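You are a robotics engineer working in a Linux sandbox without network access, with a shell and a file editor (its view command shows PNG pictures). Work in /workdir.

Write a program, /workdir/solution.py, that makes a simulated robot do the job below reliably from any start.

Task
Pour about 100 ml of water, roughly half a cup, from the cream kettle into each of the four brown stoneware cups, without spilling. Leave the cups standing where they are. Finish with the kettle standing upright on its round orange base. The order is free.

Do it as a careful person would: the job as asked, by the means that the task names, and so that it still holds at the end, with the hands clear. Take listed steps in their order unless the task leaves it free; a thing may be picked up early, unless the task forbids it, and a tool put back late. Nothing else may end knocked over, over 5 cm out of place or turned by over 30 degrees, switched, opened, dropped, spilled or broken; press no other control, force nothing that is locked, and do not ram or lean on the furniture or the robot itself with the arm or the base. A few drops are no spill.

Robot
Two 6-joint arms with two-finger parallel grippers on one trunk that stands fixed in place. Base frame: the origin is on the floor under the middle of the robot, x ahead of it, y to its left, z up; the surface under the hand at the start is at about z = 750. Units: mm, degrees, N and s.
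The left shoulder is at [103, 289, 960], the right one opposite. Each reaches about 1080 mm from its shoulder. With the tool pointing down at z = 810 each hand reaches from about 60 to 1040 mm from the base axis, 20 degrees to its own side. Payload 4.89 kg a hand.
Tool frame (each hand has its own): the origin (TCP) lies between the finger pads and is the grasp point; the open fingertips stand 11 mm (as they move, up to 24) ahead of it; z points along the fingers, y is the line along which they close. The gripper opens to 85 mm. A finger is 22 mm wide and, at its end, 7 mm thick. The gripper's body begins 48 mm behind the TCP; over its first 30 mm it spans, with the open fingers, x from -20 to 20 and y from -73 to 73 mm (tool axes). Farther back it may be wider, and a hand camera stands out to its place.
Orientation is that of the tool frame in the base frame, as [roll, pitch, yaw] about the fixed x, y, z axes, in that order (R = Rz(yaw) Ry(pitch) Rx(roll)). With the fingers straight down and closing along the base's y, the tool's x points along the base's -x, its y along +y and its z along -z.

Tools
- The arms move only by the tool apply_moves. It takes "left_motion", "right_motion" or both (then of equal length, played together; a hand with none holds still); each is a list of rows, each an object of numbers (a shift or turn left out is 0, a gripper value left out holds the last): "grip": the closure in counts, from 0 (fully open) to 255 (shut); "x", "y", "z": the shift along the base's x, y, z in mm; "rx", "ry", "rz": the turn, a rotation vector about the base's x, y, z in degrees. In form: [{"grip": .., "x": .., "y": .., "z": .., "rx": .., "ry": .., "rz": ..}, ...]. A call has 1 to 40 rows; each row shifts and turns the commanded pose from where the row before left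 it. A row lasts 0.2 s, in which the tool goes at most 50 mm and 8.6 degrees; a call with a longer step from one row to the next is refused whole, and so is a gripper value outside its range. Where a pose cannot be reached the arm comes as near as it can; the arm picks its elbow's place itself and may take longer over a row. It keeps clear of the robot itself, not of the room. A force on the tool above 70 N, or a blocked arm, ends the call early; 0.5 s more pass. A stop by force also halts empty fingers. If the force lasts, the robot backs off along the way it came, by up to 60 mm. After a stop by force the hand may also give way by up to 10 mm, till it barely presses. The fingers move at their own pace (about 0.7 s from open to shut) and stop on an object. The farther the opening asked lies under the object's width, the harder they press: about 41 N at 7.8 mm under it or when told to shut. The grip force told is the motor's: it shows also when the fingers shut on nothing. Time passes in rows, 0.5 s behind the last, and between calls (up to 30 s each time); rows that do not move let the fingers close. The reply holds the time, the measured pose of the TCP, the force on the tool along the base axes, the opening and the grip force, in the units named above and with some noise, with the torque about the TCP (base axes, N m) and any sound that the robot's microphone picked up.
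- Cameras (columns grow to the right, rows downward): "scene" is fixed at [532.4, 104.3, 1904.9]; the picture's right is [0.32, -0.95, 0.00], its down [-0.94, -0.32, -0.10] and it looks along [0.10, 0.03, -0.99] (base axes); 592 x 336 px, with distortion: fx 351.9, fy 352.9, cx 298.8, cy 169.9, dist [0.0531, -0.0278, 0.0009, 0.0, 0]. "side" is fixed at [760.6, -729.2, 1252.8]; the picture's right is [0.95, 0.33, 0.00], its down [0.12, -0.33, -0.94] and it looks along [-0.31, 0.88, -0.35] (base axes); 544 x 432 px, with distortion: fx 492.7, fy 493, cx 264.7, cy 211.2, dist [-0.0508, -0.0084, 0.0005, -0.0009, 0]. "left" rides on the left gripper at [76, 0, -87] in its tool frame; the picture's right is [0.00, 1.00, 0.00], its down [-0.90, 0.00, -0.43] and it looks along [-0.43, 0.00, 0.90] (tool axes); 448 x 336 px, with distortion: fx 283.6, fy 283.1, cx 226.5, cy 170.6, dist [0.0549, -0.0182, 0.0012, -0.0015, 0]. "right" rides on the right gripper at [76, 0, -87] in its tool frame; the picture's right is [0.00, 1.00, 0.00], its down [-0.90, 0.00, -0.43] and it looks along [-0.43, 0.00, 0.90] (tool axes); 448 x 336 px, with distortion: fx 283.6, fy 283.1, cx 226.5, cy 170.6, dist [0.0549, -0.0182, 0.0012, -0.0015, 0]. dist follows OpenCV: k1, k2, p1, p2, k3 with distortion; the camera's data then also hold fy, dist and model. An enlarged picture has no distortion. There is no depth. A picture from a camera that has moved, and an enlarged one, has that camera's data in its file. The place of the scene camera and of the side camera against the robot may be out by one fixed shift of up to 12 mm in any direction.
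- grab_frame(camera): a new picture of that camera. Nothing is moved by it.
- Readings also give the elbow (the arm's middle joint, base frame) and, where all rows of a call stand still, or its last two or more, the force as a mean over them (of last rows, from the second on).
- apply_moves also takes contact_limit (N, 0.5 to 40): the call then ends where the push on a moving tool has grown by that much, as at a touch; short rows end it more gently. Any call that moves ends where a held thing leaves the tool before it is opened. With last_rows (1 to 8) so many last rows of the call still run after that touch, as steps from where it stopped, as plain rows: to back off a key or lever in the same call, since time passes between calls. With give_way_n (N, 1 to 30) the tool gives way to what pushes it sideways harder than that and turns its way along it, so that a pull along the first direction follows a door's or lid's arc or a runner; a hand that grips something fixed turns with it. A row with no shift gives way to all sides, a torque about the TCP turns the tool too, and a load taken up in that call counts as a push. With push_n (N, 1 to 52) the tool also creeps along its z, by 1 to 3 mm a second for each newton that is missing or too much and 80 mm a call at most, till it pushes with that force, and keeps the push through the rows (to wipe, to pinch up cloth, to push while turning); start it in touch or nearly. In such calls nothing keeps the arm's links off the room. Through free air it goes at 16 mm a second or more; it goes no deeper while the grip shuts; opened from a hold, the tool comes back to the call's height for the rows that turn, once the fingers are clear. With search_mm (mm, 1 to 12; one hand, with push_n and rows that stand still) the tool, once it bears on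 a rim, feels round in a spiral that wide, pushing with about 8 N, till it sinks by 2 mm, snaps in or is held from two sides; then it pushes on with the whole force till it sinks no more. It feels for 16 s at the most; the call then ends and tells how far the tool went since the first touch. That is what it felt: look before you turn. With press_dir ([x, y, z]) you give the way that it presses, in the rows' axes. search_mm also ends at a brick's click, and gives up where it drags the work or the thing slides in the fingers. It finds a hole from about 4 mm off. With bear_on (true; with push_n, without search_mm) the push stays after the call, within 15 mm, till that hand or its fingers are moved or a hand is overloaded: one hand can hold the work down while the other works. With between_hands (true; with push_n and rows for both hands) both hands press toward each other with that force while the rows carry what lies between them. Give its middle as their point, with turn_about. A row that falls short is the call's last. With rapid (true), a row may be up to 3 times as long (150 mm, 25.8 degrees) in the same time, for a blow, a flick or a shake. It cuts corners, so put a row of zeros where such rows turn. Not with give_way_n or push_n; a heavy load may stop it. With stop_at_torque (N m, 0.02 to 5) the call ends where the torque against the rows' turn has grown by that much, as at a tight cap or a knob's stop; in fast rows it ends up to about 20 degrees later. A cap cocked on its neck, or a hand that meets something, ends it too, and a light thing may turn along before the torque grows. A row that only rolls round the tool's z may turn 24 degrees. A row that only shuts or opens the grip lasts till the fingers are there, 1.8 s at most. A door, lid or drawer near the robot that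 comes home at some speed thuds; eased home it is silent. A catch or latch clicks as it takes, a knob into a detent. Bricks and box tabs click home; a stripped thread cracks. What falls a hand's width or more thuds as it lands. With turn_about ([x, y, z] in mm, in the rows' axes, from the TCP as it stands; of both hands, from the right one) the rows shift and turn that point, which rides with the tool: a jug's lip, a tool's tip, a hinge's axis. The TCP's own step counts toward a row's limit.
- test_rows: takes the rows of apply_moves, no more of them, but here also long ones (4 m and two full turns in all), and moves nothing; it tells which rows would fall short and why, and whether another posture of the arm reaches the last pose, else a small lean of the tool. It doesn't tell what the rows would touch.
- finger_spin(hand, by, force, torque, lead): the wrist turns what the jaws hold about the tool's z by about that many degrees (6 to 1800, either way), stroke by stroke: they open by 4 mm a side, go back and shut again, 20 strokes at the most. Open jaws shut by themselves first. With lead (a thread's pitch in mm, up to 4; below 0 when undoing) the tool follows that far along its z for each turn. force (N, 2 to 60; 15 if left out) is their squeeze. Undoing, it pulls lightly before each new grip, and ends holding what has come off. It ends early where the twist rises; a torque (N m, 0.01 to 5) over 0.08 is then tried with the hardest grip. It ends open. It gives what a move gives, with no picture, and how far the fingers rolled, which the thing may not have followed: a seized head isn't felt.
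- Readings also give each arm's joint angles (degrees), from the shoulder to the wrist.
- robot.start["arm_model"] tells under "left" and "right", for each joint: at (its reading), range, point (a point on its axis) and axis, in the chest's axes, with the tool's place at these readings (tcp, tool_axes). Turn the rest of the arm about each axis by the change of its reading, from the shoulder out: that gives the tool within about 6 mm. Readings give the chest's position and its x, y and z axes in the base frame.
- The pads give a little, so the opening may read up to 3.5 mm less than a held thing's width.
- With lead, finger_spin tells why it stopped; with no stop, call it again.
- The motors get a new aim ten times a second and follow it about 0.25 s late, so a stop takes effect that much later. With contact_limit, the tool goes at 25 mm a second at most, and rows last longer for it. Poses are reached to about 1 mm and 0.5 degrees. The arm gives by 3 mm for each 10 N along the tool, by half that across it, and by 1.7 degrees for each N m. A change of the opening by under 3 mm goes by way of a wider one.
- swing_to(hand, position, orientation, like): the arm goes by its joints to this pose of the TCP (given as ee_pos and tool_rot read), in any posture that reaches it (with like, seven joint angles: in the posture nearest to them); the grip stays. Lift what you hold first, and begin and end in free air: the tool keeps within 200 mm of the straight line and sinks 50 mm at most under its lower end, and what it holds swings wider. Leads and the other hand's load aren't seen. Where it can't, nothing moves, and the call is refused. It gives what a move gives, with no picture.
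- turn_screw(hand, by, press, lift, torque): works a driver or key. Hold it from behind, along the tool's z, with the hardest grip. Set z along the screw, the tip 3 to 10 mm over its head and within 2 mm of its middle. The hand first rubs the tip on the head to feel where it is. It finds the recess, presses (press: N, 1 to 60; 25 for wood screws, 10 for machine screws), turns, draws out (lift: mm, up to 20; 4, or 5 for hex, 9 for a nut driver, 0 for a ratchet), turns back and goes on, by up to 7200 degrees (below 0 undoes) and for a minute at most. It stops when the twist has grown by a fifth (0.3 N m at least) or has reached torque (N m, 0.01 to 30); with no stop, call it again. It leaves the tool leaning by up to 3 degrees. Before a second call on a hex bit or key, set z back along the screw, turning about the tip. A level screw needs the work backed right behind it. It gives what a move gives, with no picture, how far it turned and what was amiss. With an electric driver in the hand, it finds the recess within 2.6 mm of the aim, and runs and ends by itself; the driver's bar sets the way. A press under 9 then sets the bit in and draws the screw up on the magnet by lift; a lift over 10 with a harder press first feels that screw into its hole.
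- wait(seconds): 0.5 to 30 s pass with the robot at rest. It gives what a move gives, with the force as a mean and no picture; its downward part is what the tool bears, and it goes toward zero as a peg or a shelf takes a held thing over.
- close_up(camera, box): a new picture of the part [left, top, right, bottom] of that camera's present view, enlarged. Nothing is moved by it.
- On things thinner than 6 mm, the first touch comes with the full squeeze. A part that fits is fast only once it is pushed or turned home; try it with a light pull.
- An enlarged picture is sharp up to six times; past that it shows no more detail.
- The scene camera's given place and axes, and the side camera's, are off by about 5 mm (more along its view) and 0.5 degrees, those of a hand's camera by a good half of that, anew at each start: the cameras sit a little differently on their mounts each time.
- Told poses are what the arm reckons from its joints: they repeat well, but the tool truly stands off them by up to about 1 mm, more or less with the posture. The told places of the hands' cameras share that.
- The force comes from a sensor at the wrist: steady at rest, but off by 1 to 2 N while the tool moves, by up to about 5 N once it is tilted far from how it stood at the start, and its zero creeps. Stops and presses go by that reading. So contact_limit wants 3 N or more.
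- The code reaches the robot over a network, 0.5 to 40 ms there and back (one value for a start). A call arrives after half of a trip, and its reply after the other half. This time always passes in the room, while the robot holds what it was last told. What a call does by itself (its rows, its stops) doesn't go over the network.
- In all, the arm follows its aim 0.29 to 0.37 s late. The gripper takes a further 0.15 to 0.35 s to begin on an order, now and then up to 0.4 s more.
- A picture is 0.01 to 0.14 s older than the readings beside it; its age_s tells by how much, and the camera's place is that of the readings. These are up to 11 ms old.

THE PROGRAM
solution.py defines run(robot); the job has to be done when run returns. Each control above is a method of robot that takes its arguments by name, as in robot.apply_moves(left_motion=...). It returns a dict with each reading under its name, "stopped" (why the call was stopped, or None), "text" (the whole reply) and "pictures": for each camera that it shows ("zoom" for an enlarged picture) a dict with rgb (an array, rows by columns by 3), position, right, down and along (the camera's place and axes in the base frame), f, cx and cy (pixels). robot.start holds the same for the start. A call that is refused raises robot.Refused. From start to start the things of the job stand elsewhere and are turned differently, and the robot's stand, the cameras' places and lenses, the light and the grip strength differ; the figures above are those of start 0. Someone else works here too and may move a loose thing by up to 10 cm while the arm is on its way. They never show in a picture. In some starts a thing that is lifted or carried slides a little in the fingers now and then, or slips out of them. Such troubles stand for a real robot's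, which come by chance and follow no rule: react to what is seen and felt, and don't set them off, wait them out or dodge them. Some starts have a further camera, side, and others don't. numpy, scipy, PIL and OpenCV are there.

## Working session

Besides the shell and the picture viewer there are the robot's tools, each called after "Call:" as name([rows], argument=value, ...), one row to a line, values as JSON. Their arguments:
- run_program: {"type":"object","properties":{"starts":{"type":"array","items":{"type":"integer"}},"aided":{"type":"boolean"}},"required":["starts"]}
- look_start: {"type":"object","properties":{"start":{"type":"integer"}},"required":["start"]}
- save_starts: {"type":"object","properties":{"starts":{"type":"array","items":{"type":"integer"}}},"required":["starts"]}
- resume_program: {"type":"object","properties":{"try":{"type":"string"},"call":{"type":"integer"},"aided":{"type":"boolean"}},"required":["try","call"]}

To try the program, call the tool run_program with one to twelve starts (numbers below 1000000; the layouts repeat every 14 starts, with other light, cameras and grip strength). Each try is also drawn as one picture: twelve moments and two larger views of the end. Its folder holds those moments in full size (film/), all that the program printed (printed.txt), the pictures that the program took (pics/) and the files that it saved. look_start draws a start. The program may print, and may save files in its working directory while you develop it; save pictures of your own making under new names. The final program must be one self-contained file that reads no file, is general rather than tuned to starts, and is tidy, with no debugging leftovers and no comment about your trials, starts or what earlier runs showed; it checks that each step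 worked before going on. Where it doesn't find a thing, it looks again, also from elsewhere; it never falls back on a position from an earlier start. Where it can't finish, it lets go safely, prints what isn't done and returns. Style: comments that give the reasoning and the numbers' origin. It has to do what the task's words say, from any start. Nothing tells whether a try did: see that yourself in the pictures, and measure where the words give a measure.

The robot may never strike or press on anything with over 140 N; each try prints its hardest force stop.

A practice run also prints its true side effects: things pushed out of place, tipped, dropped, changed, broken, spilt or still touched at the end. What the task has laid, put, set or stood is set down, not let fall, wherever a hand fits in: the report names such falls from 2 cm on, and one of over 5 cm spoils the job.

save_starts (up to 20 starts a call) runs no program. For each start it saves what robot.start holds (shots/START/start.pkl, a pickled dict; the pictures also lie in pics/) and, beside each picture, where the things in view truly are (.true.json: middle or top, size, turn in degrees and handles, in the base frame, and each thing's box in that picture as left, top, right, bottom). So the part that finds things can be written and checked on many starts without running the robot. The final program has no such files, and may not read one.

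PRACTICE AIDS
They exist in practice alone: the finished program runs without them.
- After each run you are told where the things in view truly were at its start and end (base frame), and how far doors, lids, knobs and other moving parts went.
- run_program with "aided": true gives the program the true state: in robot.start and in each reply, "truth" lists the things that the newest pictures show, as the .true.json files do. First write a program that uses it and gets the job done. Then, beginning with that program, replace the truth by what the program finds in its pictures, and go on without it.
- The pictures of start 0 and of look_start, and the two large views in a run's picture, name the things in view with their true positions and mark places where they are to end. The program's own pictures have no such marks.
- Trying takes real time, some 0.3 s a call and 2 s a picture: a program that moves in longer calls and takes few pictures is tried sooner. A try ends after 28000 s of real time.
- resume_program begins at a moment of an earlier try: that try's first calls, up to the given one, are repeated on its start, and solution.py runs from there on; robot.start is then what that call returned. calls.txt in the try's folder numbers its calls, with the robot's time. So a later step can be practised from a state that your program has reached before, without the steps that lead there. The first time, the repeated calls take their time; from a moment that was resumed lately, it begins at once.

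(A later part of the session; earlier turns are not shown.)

```bash
cd /workdir && cat mk.sh && wc -l src/*.py && cat src/a_geom.py src/b_vision.py
```

```text
cd /workdir; cat src/a_geom.py src/b_vision.py src/c_arm.py src/d_plan.py src/e_job.py > final.py; cat final.py $1 > solution.py
  111 src/a_geom.py
  224 src/b_vision.py
  227 src/c_arm.py
  106 src/d_plan.py
  377 src/e_job.py
   58 src/x_aided.py
   78 src/x_data.py
   13 src/x_dump.py
   33 src/x_plan.py
   29 src/x_spy.py
 1256 total
"""Pour 100 ml from the kettle into each of four cups, then stand it on its base.

The kettle is too wide for the jaws, and a pinch on the sides of its handle cannot
bear its moment (13 N at 94 mm).  So the hand comes from the side, with one finger
through the handle's loop, and the pads' edges carry the moment.  What stays in a
tilted kettle depends on the tilt alone, so portions are dosed by angle; the water
line, seen by the hand's camera, checks each portion and corrects the next.

Units: mm, degrees, N, ml.  Poses are 4 x 4 matrices in the robot's base frame.
"""
import itertools

import cv2
import numpy as np
from scipy import ndimage
from scipy.optimize import least_squares
from scipy.spatial.transform import Rotation

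DESK_Z = 750.0                      # given with the robot
CUP_COUNT, PORTION = 4, 100.0       # given with the task

# Sizes of the things, measured in enlarged pictures.  The kettle's frame has its
# origin in the middle of its foot, x toward the spout and z up.
BODY_R, NECK_R, SEAM_R, LID_Z = 61.0, 50.0, 43.5, 147.0
LIP = np.array([70.0, 0.0, 136.0])  # where the water leaves the spout
BAR_X, GRIP_Z = -94.0, 106.0        # the hold on the handle's bar, 16 thick and 22 wide
CUP_R, RIM_R, INSIDE_R, CUP_H = 38.0, 35.5, 33.0, 71.0
BASE_R, BASE_H, POST_H = 69.0, 16.0, 13.0
CARRY_Z = DESK_Z + CUP_H + 50.0     # the foot passes over the cups even if it droops by 35


class Trouble(Exception):
    """A step did not work; the text says which."""


# ---------------------------------------------------------------- geometry

def shift(x=0.0, y=0.0, z=0.0):
    pose = np.eye(4)
    pose[:3, 3] = x, y, z
    return pose


def turn(x=0.0, y=0.0, z=0.0):
    """The pose that turns by a rotation vector."""
    pose = np.eye(4)
    pose[:3, :3] = Rotation.from_rotvec([x, y, z], degrees=True).as_matrix()
    return pose


def turn_of(pose):
    return Rotation.from_matrix(pose[..., :3, :3]).as_rotvec(degrees=True)


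def place(pose, points):
    """Points of a pose's frame (or of a stack of poses) in the frame above it."""
    points = np.asarray(points, float)
    if points.ndim == 1:
        return pose[..., :3, :3] @ points + pose[..., :3, 3]
    return points @ np.swapaxes(pose[..., :3, :3], -1, -2) + pose[..., None, :3, 3]


def bearing(vector):
    return np.degrees(np.arctan2(vector[1], vector[0]))


def length(vectors):
    return np.linalg.norm(vectors, axis=-1)


def apart(pose, other):
    return length(pose[:3, 3] - other[:3, 3])


def circle(radius, z, count):
    angle = np.linspace(0, 2 * np.pi, count, endpoint=False)
    return np.column_stack([radius * np.cos(angle), radius * np.sin(angle), np.full(count, z)])


def standing(xy, yaw, z=DESK_Z):
    """The pose of an upright thing."""
    return shift(xy[0], xy[1], z) @ turn(z=yaw)


def hand_facing(heading, pitch):
    """The tool turned toward `heading` and `pitch` under the level, camera underneath."""
    return turn(z=heading) @ turn(y=90 + pitch)


def handle_grip(side):
    """The tool in the kettle's frame; side +1 has the spout to the hand's left.

    At 40 degrees the pads cross the bar over 29 mm, lever enough for the kettle's
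    moment, the wrist stays above the cups and the knuckle just clears the neck.
    At this height the inner finger passes right under the handle's top.
    """
    return shift(BAR_X, 6.0 * side, GRIP_Z) @ hand_facing(-90 * side, 40.0)


def drooping(side, lean, sag):
    """How the kettle gives in the jaws, as a pose in its own frame.

    Its moment pries weak jaws apart: it sags, and swivels by three quarters as much.
    When the pads lose hold it slides down the sloping finger, on which one edge of the
    handle's top hangs, so a slide shows as a lean: a degree for each mm out and down.
    """
    hold = shift(BAR_X, 0, GRIP_Z)
    return (hold @ shift(0, -lean * side, -lean)
            @ turn(lean * side, sag, 0.75 * sag * side) @ np.linalg.inv(hold))


# ---------------------------------------------------------------- seeing

class View:
    """A picture that can be asked what it shows at points of the room."""

    def __init__(self, picture, offset):
        self.picture = picture
        self.eye = picture["position"] + offset     # offset: the mount's error, once known
        self.axes = np.array([picture[axis] for axis in ("right", "down", "along")])
        self.size = np.array(picture["rgb"].shape[1::-1])
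        # In logarithms a contrast is the same in light and shade, and under any cast.
        self.light = np.log(cv2.GaussianBlur(picture["rgb"].astype(np.float32), (0, 0), 0.8) + 6)

    def pixels(self, points):
        lens = self.picture
        x, y, depth = np.moveaxis((points - self.eye) @ self.axes.T, -1, 0)
        x, y = x / np.maximum(depth, 1), y / np.maximum(depth, 1)
        if "dist" in lens:
            k1, k2, p1, p2, k3 = lens["dist"]
            r2 = np.minimum(x * x + y * y, 2)       # farther out the polynomial folds back
            gain = 1 + r2 * (k1 + r2 * (k2 + r2 * k3))
            x, y = (x * gain + 2 * p1 * x * y + p2 * (r2 + 2 * x * x),
                    y * gain + 2 * p2 * x * y + p1 * (r2 + 2 * y * y))
        return np.stack([lens["cx"] + x * lens["f"],
                         lens["cy"] + y * lens.get("fy", lens["f"])], -1).astype(np.float32)

    def at(self, points):
        """Log red, green and blue at a table of points; NaN outside the picture."""
        return cv2.remap(self.light, self.pixels(points), None, cv2.INTER_LINEAR,
                         borderValue=(np.nan,) * 3)

    def across(self, poses, outline, *offsets):
        """The same along an outline at each of some poses, moved outward by each offset."""
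        return [self.at(place(poses, outline[:, 0] + offset * outline[:, 1])) for offset in offsets]


def stitch(frame, tiles, scale):
    """One picture from enlarged tiles; they all share the frame's viewpoint."""
    def matrix(lens):
        return (np.array([[lens["f"], 0, lens["cx"]], [0, lens["f"], lens["cy"]], [0, 0, 1]])
                @ [lens["right"], lens["down"], lens["along"]])

    whole = {key: frame[key] for key in ("position", "right", "down", "along")}
    whole.update({key: frame[key] * scale for key in ("f", "cx", "cy")})
    height, width = np.multiply(frame["rgb"].shape[:2], scale)
    whole["rgb"] = np.zeros((height, width, 3), np.uint8)
    for tile in tiles:
        cv2.warpPerspective(tile["rgb"], matrix(whole) @ np.linalg.inv(matrix(tile)), (width, height),
                            whole["rgb"], borderMode=cv2.BORDER_TRANSPARENT)
    return whole


def ring(radius, z, count=40):
    """An outline is a list of points, each with its outward direction."""
    return np.stack([circle(radius, z, count), circle(1, 0, count)], 1)


def stroke(start, end, outward, count=8):
    return np.stack([np.linspace(start, end, count), np.tile(outward, (count, 1))], 1)


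def mirrored(*outlines):
    half = np.vstack(outlines)
    return np.vstack([half, half * (1, -1, 1)])


def vote(contrast, clear):
    """The share of an outline that shows a contrast; no single glare can outvote the rest."""
    return np.nan_to_num(np.tanh(contrast / clear)).mean(-1)


SEAM, NECK, RIM = ring(SEAM_R, LID_Z), ring(NECK_R, LID_Z - 2), ring(RIM_R, CUP_H - 1)
SPOUT_AND_HANDLE = mirrored(stroke((53, 12.5, 146), (68, 8, 146), (0.3, 0.95, 0)),
                            stroke((70, 1, 146), (70, 6, 146), (1, 0, 0), 4),
                            stroke((-56, 11, 142), (-88, 10, 139), (0, 1, 0), 10))
# The handle from the side: its bar, the loop's floor, the bend, the underside, the switch
# beneath it and the belly.
HANDLE_SIDE = np.vstack([stroke((-101.5, 0, 44), (-101.5, 0, 80), (1, 0, 0)),
                         stroke((-86.5, 0, 49), (-86.5, 0, 80), (1, 0, 0)),
                         stroke((-81, 0, 43.5), (-65, 0, 43.5), (0, 0, 1)),
                         stroke((-98.5, 0, 31), (-92, 0, 24.5), (0.7, 0, 0.7)),
                         stroke((-82, 0, 21.5), (-60, 0, 21.5), (0, 0, 1)),
                         stroke((-90, 0, 4.7), (-64, 0, 4.7), (0, 0, 1)),
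                         stroke((-94.7, 0, 8), (-94.7, 0, 19), (1, 0, 0), 4),
                         stroke((-62.3, 0, 48), (-62.8, 0, 90), (1, 0, 0))])
BASE_EDGE, BASE_HUB = ring(BASE_R - 2, BASE_H - 3), ring(20, BASE_H)
DESK_CORNER = np.vstack([stroke((0, -120, 0), (0, -850, 0), (1, 0, 0), 24),
                         stroke((-120, 0, 0), (-600, 0, 0), (0, 1, 0), 24)])
OPEN_FINGERS = mirrored(stroke((-7, 42.1, 9.4), (8, 42.1, 9.4), (0, -1, 0)),
                        stroke((-9.1, 42.1, 6), (-9.1, 42.1, -22), (-0.4, -0.9, 0)),
                        stroke((6.6, 56.3, 0), (6.6, 56.3, -16), (0.6, 0.8, 0)),
                        stroke((9.8, 44, 9.4), (9.8, 48, 9.4), (0.8, 0, 0.6)))


def lid_score(view, poses):
    """A thin dark seam inside an edge; shadows may make either side of that the darker."""
    inner, seam, outer = (light.mean(-1) for light in view.across(poses, SEAM, -2.5, 0, 2.5))
    top, beside = view.across(poses, NECK, -2, 2)
    return 0.8 * vote(np.minimum(inner, outer) - seam, 0.04) + 0.2 * vote(length(top - beside), 0.15)


def heading_score(view, poses):
    """Edges that run with spout and handle; grain and shadows that cross them count against."""
    spots, outward = SPOUT_AND_HANDLE.swapaxes(0, 1)
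    across, along = (length(view.at(place(poses, spots + step)) - view.at(place(poses, spots - step))) ** 2
                     for step in (1.2 * outward, np.cross(outward, (0, 0, 1.2))))
    return np.nan_to_num((across - 3 * along) / (across + 3 * along + 0.05 ** 2)).mean(-1)


def handle_score(view, poses):
    """Both kinds of edge must fit: the upright ones alone fit at any distance."""
    one, other = view.across(poses, HANDLE_SIDE, -0.8, 0.8)
    contrast, upright = length(one - other), HANDLE_SIDE[:, 1, 0] == 1
    return np.sqrt(vote(contrast[:, upright], 0.4) * vote(contrast[:, ~upright], 0.4))


def cup_score(view, poses):
    """A rim that is browner than the desk and lighter than the inside, but for glare there."""
    inside, rim, outside, desk = view.across(poses, RIM, -3.5, 0, 3.5, 12)
    brown = (rim - desk) @ (1, 0, -1)
    return (0.55 * vote(np.maximum((rim - inside)[..., 0], 0), 0.2)
            + 0.15 * vote((rim - outside)[..., 0], 0.25) + 0.3 * vote(brown, 0.1))


def rim_score(view, poses):
    """A cup from close by: its light rim alone, since a brown wall may stand behind it."""
    inside, rim, outside = view.across(poses, RIM, -3.5, 0, 3.5)
    return vote(np.minimum((rim - inside)[..., 0], length(rim - outside)), 0.2)


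def base_score(view, poses):
    """An orange disc (far more red than blue) with a black hub."""
    disc, desk = (light[..., 0] - light[..., 2] for light in view.across(poses, BASE_EDGE, -6, 6))
    hub, top = (light[..., 0] for light in view.across(poses, BASE_HUB, -1.5, 1.5))
    return 0.5 * vote(disc - desk, 0.4) + 0.5 * vote(top - hub, 0.8)


def corner_score(view, poses):
    """The pale desk ends at walls that are darker, most of all in blue."""
    desk, wall = (light[..., 2] for light in view.across(poses, DESK_CORNER, -2.5, 2.5))
    return vote(desk - wall, 0.5)


def fingers_score(view, poses):
    finger, behind = (light[..., 0] for light in view.across(poses, OPEN_FINGERS, -0.5, 0.5))
    return vote(behind - finger, 1.0)


def score_map(score, view, pose, reach, step):
    """A grid of level shifts of a pose, and their scores."""
    xs, ys = (np.arange(-half, half + step / 2, step) for half in np.broadcast_to(reach, 2))
    poses = np.tile(pose, (len(xs), len(ys), 1, 1))
    poses[..., 0, 3] += xs[:, None]
    poses[..., 1, 3] += ys
    return poses, np.array([score(view, row) for row in poses])


def fit(score, view, posed, *trials):
    """Tries posed() with all the trial values, then with ever finer ones round the best.

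    Gives the best pose, its score and its values.
    """
    for size in (1, 0.5, 0.25, 0):
        tried = np.array(list(itertools.product(*trials)))
        scores = score(view, np.array([posed(*values) for values in tried]))
        values = tried[scores.argmax()]
        trials = values[:, None] + size * np.array([0, -1, 1, -2, 2])
    return posed(*values), scores.max(), values


def settle(score, view, pose, yaws=(0,)):
    """The best level shift and turn near a pose, and its score."""
    return fit(score, view, lambda x, y, yaw: shift(x, y) @ pose @ turn(z=yaw), [0], [0], yaws)[:2]


def seek(score, view, pose, reach, step=2.0):
    """The best match within reach of a pose, and its score."""
    poses, scores = score_map(score, view, pose, reach, step)
    return settle(score, view, poses[np.unravel_index(scores.argmax(), scores.shape)])


def find_kettle(view, pose, reach):
    """First the round lid, then the turn at which spout and handle fit."""
    lid, score = seek(lid_score, view, pose, reach, 1.5)
    return fit(heading_score, view, lambda yaw: lid @ turn(z=yaw), range(360))[0], score


def find_cups(view, pose, reach):
    """Poses and scores of the best cups; no two can stand closer than their width."""
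    poses, scores = score_map(cup_score, view, pose, reach, 2.0)
    for _ in range(CUP_COUNT):
        found = poses[np.unravel_index(scores.argmax(), scores.shape)]
        scores[length(poses[..., :2, 3] - found[:2, 3]) < 1.8 * CUP_R] = -1
        yield settle(cup_score, view, found)


def mount_error(view, tool):
    """How far a hand's camera sits off its told place (tool axes), by its own open fingers."""
    _, score, seen = fit(fingers_score, view, lambda *steps: tool @ shift(*steps), *[range(-7, 8)] * 3)
    return -seen, score


def is_bare(view, spot):
    """Whether the desk round a spot shows no edge sharper than its grain."""
    x, y = np.mgrid[-96:97:4, -96:97:4]
    light = view.at(np.stack([spot[0] + x, spot[1] + y, np.full(x.shape, DESK_Z)], -1))
    edges = np.hypot(*np.gradient(light[..., 2]))
    return edges[np.hypot(x, y) < 96].max() < 0.13


def water_line(view, cup):
    """The height at which the far wall's brown turns to the water's grey, and its score."""
    eye = place(np.linalg.inv(cup), view.eye)
    arc = np.radians(bearing(-eye) + np.linspace(-50, 50, 41))
    heights = np.arange(12, CUP_H - 6, 0.25)
    wall = np.stack(np.broadcast_arrays(INSIDE_R * np.cos(arc), INSIDE_R * np.sin(arc),
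                                        heights[:, None]), -1)
    grey = view.at(place(cup, wall)) @ (-1, 0, 1)
    at_rim = wall + (eye - wall) * (CUP_H - wall[..., 2:]) / (eye[2] - wall[..., 2:])
    grey[length(at_rim[..., :2]) > INSIDE_R] = np.nan       # hidden behind the near rim
    scores = vote(grey[:-8] - grey[8:], 0.2)                # from 1 mm under to 1 mm over
    return heights[4 + scores.argmax()], scores.max()
```

```bash
cd /workdir && cat src/c_arm.py src/d_plan.py
```

```text
# ---------------------------------------------------------------- the room and the arms

# The kettle's hull as points: foot, belly, shoulder, top, spout and handle.
HULL = np.vstack([circle(BODY_R, z, 16) for z in (0, 33, 66, 100)]
                 + [circle(NECK_R, LID_Z, 8), [LIP, (-102, 0, 140), (-102, 0, 30), (-90, 0, 12)]])
# The hand as balls (x, y, z in the tool's frame, radius): fingers, knuckles, body, camera.
HAND = np.array([(0, 15, 8, 17), (0, -15, 8, 17), (0, 38, -55, 27), (0, -38, -55, 27),
                 (0, 0, -100, 50), (-30, 0, -130, 45), (0, 0, -170, 50), (82, 0, -100, 18)], float)
LINK_R = 60.0
TRUNK_X = 200.0     # hand and kettle stay ahead of the shoulders' housings


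class Room:
    """The poses of the things, as last seen."""

    def __init__(self):
        self.corner = None          # of the desk, between the far and the left wall
        self.base = None
        self.kettle = None          # while it stands free
        self.cups = []

    def gap(self, points, low=True):
        """Distance of points from walls and tall things; with `low`, from desk and base too."""
        xy, height = points[..., :2], points[..., 2] - DESK_Z

        def pillar(pose, radius, top):
            out, up = length(xy - pose[:2, 3]) - radius, points[..., 2] - pose[2, 3] - top
            return np.where((out > 0) & (up > 0), np.hypot(out, up), np.maximum(out, up))

        gaps = [height if low else height + np.inf] + [pillar(cup, CUP_R, CUP_H) for cup in self.cups]
        if self.corner is not None:
            # A socket stands 10 out of the side wall.  The corner is kept clear as a
            # whole: it is too dark there to outline the clear bottle in it.
            beyond = place(np.linalg.inv(self.corner), points)
            gaps += [-beyond[..., 0], -beyond[..., 1] - 10, pillar(self.corner @ shift(-42, -68), 38, 190)]
        if self.kettle is not None:
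            gaps.append(pillar(self.kettle, 105, LID_Z + 5))
        if low and self.base is not None:
            gaps.append(pillar(self.base, BASE_R, BASE_H + POST_H))
        return np.min(gaps, axis=0)


def nearest(points, others):
    return length(points[..., :, None, :] - others[..., None, :, :]).min()


def timed(poses, step, swing):
    """Resamples a finely drawn path to rows of at most `step` mm and `swing` degrees.

    The speed rises and falls over four rows, so that the water does not slop.
    """
    spots, turns = poses[:, :3, 3], turn_of(poses[1:] @ np.linalg.inv(poses[:-1]))
    cost = np.maximum(length(np.diff(spots, axis=0)) / step, length(turns) / swing)
    clock = np.concatenate([[0], np.cumsum(cost + 1e-9)])
    pace = np.cumsum(np.convolve(np.ones(int(np.ceil(clock[-1]))), np.ones(4)))
    rows = []
    for at in np.interp(pace / pace[-1] * clock[-1], clock, np.arange(len(poses))):
        i = min(int(at), len(poses) - 2)
        pose = turn(*turns[i] * (at - i)) @ poses[i]
        pose[:3, 3] = spots[i] + (spots[i + 1] - spots[i]) * (at - i)
        rows.append(pose)
    return np.array(rows)


def between(start, end, count=8):
    """The straight path from one pose to another."""
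    rotation = turn_of(end @ np.linalg.inv(start))
    poses = np.array([turn(*rotation * t) @ start for t in np.linspace(0, 1, count)])
    poses[:, :3, 3] = np.linspace(start[:3, 3], end[:3, 3], count)
    return poses


class Arm:
    """One arm: what it can reach, and its motions."""

    # Link lengths, from the joints' points in robot.start["arm_model"].
    UPPER, FORE, ASIDE, WRIST, TOOL = 425.0, 392.0, 134.0, 100.0, 242.0

    def __init__(self, robot, name, room):
        self.robot, self.name, self.room = robot, name, room
        self.inward = -1 if name == "left" else 1       # the arms mirror each other
        model = robot.start["arm_model"][name]
        self.foot = np.add(robot.start["chest position"], model["point"][0])
        self.limits = np.delete(np.array(model["range"]), 2, axis=0)    # joint 3 is a blank
        self.reply = robot.start
        self.home = self.pose()     # where the start's picture was taken
        self.aim = self.home        # the commanded pose, from which rows count
        self.load = None            # the kettle's pose in the tool's frame while it is held
        self.side = None            # from which side it is held
        self.other = None           # the other arm, which stands still while this one moves
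        self.bulk = self.balls()

    def balls(self):
        """The middles of balls that cover the arm and its hand where they stand."""
        return np.vstack([self.posture(self.aim[None])[2][0], place(self.aim, [(0, 0, -40), (20, 0, -130)])])

    def read(self, what):
        return np.array(self.reply[f"{self.name}_{what}"], float)

    def pose(self):
        pose = shift(*self.read("ee_pos"))
        pose[:3, :3] = Rotation.from_euler("xyz", self.read("tool_rot"), degrees=True).as_matrix()
        return pose

    def posture(self, poses):
        """Joint angles (elbow up, as at the start), spare reach and the links as balls."""
        tool_x, tool_z = poses[:, :3, 0], poses[:, :3, 2]
        wrist = poses[:, :3, 3] - self.TOOL * tool_z
        span = wrist - self.foot
        away = np.maximum(length(span[:, :2]), self.ASIDE + 1)
        pan = np.arctan2(span[:, 1], span[:, 0]) - np.arcsin(self.inward * self.ASIDE / away)
        out = np.column_stack([np.cos(pan), np.sin(pan), 0 * pan])
        up = np.array([0.0, 0.0, 1.0])
        across = np.cross(up, out)
        link = np.cross(tool_z, across)
        link /= length(link)[:, None] + 1e-9
        r, h = np.sum((span - self.WRIST * link) * out, 1), span[:, 2] - self.WRIST * link[:, 2]
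        bend = np.arccos(np.clip((r * r + h * h - self.UPPER ** 2 - self.FORE ** 2)
                                 / (2 * self.UPPER * self.FORE), -1, 1))
        lean = np.arctan2(r, h) - np.arctan2(self.FORE * np.sin(bend),
                                             self.UPPER + self.FORE * np.cos(bend))
        nod = lean + bend + np.arctan2(link[:, 2], np.sum(link * out, 1))
        sway = np.arccos(np.clip(self.inward * np.sum(tool_z * across, 1), -1, 1))
        roll = np.arctan2(np.sum(np.cross(tool_x, link) * tool_z, 1), -np.sum(link * tool_x, 1))
        joints = np.column_stack([self.inward * pan, lean, bend, nod, sway, self.inward * roll])
        elbow = self.foot + self.UPPER * (out * np.sin(lean)[:, None] + up * np.cos(lean)[:, None])
        end = self.foot + out * r[:, None] + up * h[:, None]
        balls = np.stack([elbow, (elbow + end) / 2, end, wrist - 1.15 * self.WRIST * link,
                          wrist - 15 * tool_z], axis=1)
        return np.degrees(joints), self.UPPER + self.FORE - np.hypot(r, h), balls

    def margin(self, poses, load=None, low=True):
        """The least room to spare along a path, in mm; under 0 it should not be played."""
        poses = np.asarray(poses)
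        joints, reach, links = self.posture(poses)
        if np.any(np.abs(np.diff(joints[:, 5])) > 180):     # the last joint would pass its stop
            return -np.inf
        spare = np.minimum(joints - self.limits[:, 0], self.limits[:, 1] - joints)
        hand = place(poses, HAND[:, :3])
        # A degree of a joint counts as 4 mm.  What is taken off each gap covers the cameras' error.
        margins = [4 * (spare.min() - 2), reach.min() - 6, self.room.gap(links).min() - LINK_R - 15,
                   (self.room.gap(hand) - HAND[:, 3]).min() - 6, hand[..., 0].min() - TRUNK_X,
                   nearest(np.hstack([hand, links]), self.other.bulk) - 2 * LINK_R - 15]
        if load is not None:
            hull = place(poses @ load, HULL)
            margins += [self.room.gap(hull, low).min() - 5, hull[..., 0].min() - TRUNK_X,
                        nearest(hull, links) - LINK_R, nearest(hull, self.other.bulk) - LINK_R]
        return min(margins)

    def routes(self, goal):
        """Smooth paths to a pose, direct or by a waypoint, turning either way round."""
        start = self.aim
        pivot = np.zeros(3) if self.load is None else place(self.load, (0, 0, 0))
        first, last = place(start, pivot), place(goal, pivot)
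        yaw = (bearing(goal[:, 1]) - bearing(start[:, 1]) + 180) % 360 - 180
        rest = turn_of(np.linalg.inv(turn(z=yaw) @ start) @ goal)
        top = max(first[2], last[2])
        vias = [((first + last) / 2, 0.5, 0.5)]
        for x, y, rise, shares in itertools.product(
                (450, 570, 690), (150, 300, 450), (0, 100),
                ((0.5, 0.5), (0.15, 0.85), (0, 0.6), (0.4, 1), (0, 1))):
            vias.append(((x, self.foot[1] + self.inward * y, top + rise), *shares))
        for (via, early, late), spin in itertools.product(vias, (yaw, yaw - np.copysign(360, yaw))):
            knots = np.array([(*first, 0), (*via, early), (*via, late), (*last, 1)])
            legs = np.maximum(length(np.diff(knots[:, :3], axis=0)), 5 * abs(spin) * np.diff(knots[:, 3]))
            yield legs.sum(), (knots, legs, spin, rest, pivot)

    def draw(self, knots, legs, spin, rest, pivot):
        """The poses along one of the routes."""
        clock = np.concatenate([[0], np.cumsum(legs + 1e-6)])
        at = np.linspace(-0.07, 1.07, 72) * clock[-1]
        line = np.column_stack([np.interp(at, clock, column) for column in knots.T])
        line = ndimage.uniform_filter1d(line, 9, axis=0, mode="nearest")    # rounds the corners
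        poses = np.tile(np.eye(4), (len(line), 1, 1))
        poses[:, :3, :3] = (Rotation.from_rotvec(line[:, 3:] * (0, 0, spin), degrees=True).as_matrix()
                            @ self.aim[:3, :3]
                            @ Rotation.from_rotvec(line[:, 3:] * rest, degrees=True).as_matrix())
        poses[:, :3, 3] = line[:, :3] - poses[:, :3, :3] @ pivot
        return poses

    def route(self, goal):
        """The shortest path to a pose that is no tighter than its ends, or None."""
        need = min(10, self.margin([self.aim], self.load) - 3, self.margin([goal], self.load) - 3)
        for _, way in sorted(self.routes(goal), key=lambda found: found[0]):
            poses = self.draw(*way)
            if self.margin(poses, self.load) >= need:
                return poses
        return None

    def travel(self, goal):
        poses = self.route(goal)
        if poses is None:
            raise Trouble("there is no free way for the arm")
        self.follow(timed(poses, *((48, 8.4) if self.load is None else (35, 7))))

    def play(self, poses, **options):
        """Plays one row for each pose; gives the reason if it was stopped on the way."""
        for begin in range(0, len(poses), 40):
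            chain = [self.aim, *poses[begin:begin + 40]]
            steps = [(*(pose[:3, 3] - before[:3, 3]), *turn_of(pose @ np.linalg.inv(before)))
                     for before, pose in zip(chain, chain[1:])]
            rows = [dict(zip(("x", "y", "z", "rx", "ry", "rz"), map(float, step))) for step in steps]
            self.reply = self.robot.apply_moves(**{f"{self.name}_motion": rows}, **options)
            self.aim = self.pose() if self.reply["stopped"] else chain[-1]
            self.bulk = self.balls()
            if self.reply["stopped"]:
                return self.reply["stopped"]
        return None

    def follow(self, poses, **options):
        stopped = self.play(poses, **options)
        if stopped:
            raise Trouble(stopped)
        if apart(self.pose(), self.aim) > 10:       # the kettle's weight bends the arm by 4 mm
            raise Trouble(f"the {self.name} arm fell short of its aim")

    def line(self, goal, step, **options):
        self.follow(timed(between(self.aim, goal), step, 5), **options)

    def jaws(self, closure):
        self.reply = self.robot.apply_moves(**{f"{self.name}_motion": [{"grip": closure}]})

    def has_handle(self):
        """The bar reads 14.5 between the pads, and up to 20 when it pries them apart."""
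        return 11 < self.read("grip_width") < 23


# ---------------------------------------------------------------- planning

LENS = np.array([76.0, 0.0, -87.0])     # the hand's camera in the tool's frame
AMPLE = 30.0                            # more room to spare than this is no better
TIGHT = -6.0                            # no room to spare but for the allowance for error
BACK_OFF = shift(z=-55)                 # along the tool, till the fingers are out of the loop


def aiming(tool, target, down, aside, height):
    """The tool moved so that its camera, at `height`, has the target in that direction."""
    way = np.radians(bearing(tool[:, 2]) + aside)
    reach = (height - target[2]) / np.tan(np.radians(down))
    lens = target[0] - reach * np.cos(way), target[1] - reach * np.sin(way), height
    return shift(*(lens - place(tool, LENS))) @ tool


def best(arm, options):
    """Of (margin, first tool pose, result), the results that can be played, best first.

    Room to spare counts most; then how far the hand has to go and its wrist to turn.
    """
    roll = arm.posture(arm.aim[None])[0][0, 5]

    def merit(option):
        margin, pose, _ = option
        return (min(margin, AMPLE) - 0.08 * abs(arm.posture(pose[None])[0][0, 5] - roll)
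                - 0.01 * apart(pose, arm.aim))

    return [option[2] for option in sorted(options, key=merit, reverse=True) if option[0] > 0]


def lookouts(arm, kettle, side):
    """Poses from which the empty hand's camera looks down on the kettle's lid."""
    heading, options = bearing((kettle @ handle_grip(side))[:, 2]), []
    lid = place(kettle, (-15, 0, LID_Z))
    for swing, (pitch, down) in itertools.product(range(-120, 121, 30), ((75, 58), (60, 45))):
        pose = aiming(hand_facing(heading + swing, pitch), lid, down, 0, lid[2] + 175)
        # Steep views from the side of the grip are liked best.
        options.append((min(arm.margin([pose]), down / 2 - abs(swing) / 8), pose, pose))
    return best(arm, options)


def views(arm, target):
    """Poses from which the loaded hand's camera sees a point, past the kettle's handle."""
    options = []
    for yaw, rise in itertools.product(range(0, 360, 15), (0, 45)):
        pose = aiming(turn(z=yaw) @ handle_grip(arm.side), target, 36, -19 * arm.side, CARRY_Z + 105 + rise)
        options.append((min(arm.margin([pose], arm.load), AMPLE - 0.1 * rise), pose, pose))
    return best(arm, options)


def pouring(cup, heading, tilt):
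    """The kettle's pose as it pours toward `heading`, with its lip as low as is safe."""
    short = 12.0        # a gentle stream lands about this far ahead of the lip
    sin, cos = np.sin(np.radians(tilt)), np.cos(np.radians(tilt))
    over_desk = 30 + LIP[2] * cos - (LIP[0] - BODY_R) * sin     # the foot clears flat things
    over_cup = CUP_H + max(24, (3 + (CUP_R - short) * cos) / sin)    # the belly 12 off the rim
    return (standing(cup[:2, 3], heading) @ shift(-short, 0, max(over_desk, over_cup))
            @ turn(y=tilt) @ shift(*-LIP))


def lowering(cup, heading, tilt):
    """The kettle's way down to a cup, from where its foot is above the other cups."""
    high = pouring(cup, heading, tilt - 4)
    high[2, 3] += CARRY_Z - place(high, HULL)[:, 2].min()
    return between(high, pouring(cup, heading, tilt), 5)


def pour_options(arm, load, cup, first, last):
    """The headings for a pour between two tilts."""
    cups, options = arm.room.cups, []
    arm.room.cups = [other for other in cups if other is not cup]
    for heading in range(0, 360, 6):
        kettle = [*lowering(cup, heading, first),
                  *(pouring(cup, heading, tilt) for tilt in np.linspace(first, last, 5))]
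        poses = kettle @ np.linalg.inv(load)
        # The foot is close to the desk by design, so that gap does not rank headings.
        margin = arm.margin(poses, load, low=False) if arm.margin(poses, load) > 0 else -1
        options.append((margin, poses[0], heading))
    arm.room.cups = cups
    return options


def handling_margin(arm, kettle, load):
    """Room to spare for taking up or leaving the kettle at a pose."""
    tool, stands = kettle @ np.linalg.inv(load), arm.room.kettle
    arm.room.kettle = None
    margin = min(arm.margin([tool, tool @ BACK_OFF, shift(z=70) @ tool @ BACK_OFF]),
                 arm.margin(between(tool, shift(z=CARRY_Z - kettle[2, 3]) @ tool, 3), load, low=False)
                 + 5)
    arm.room.kettle = stands
    return margin


def stand_options(arm, spot, step):
    """The poses, `step` degrees apart, in which the held kettle can be stood on a spot."""
    kettles = [spot @ turn(z=yaw) for yaw in range(0, 360, step)]
    return [(handling_margin(arm, kettle, arm.load), kettle @ np.linalg.inv(arm.load), kettle)
            for kettle in kettles]


def easier_side(arm, kettle):
    """The room to spare for taking a standing kettle, and the side that has it."""
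    return max((handling_margin(arm, kettle, np.linalg.inv(handle_grip(side))), side) for side in (1, -1))
```

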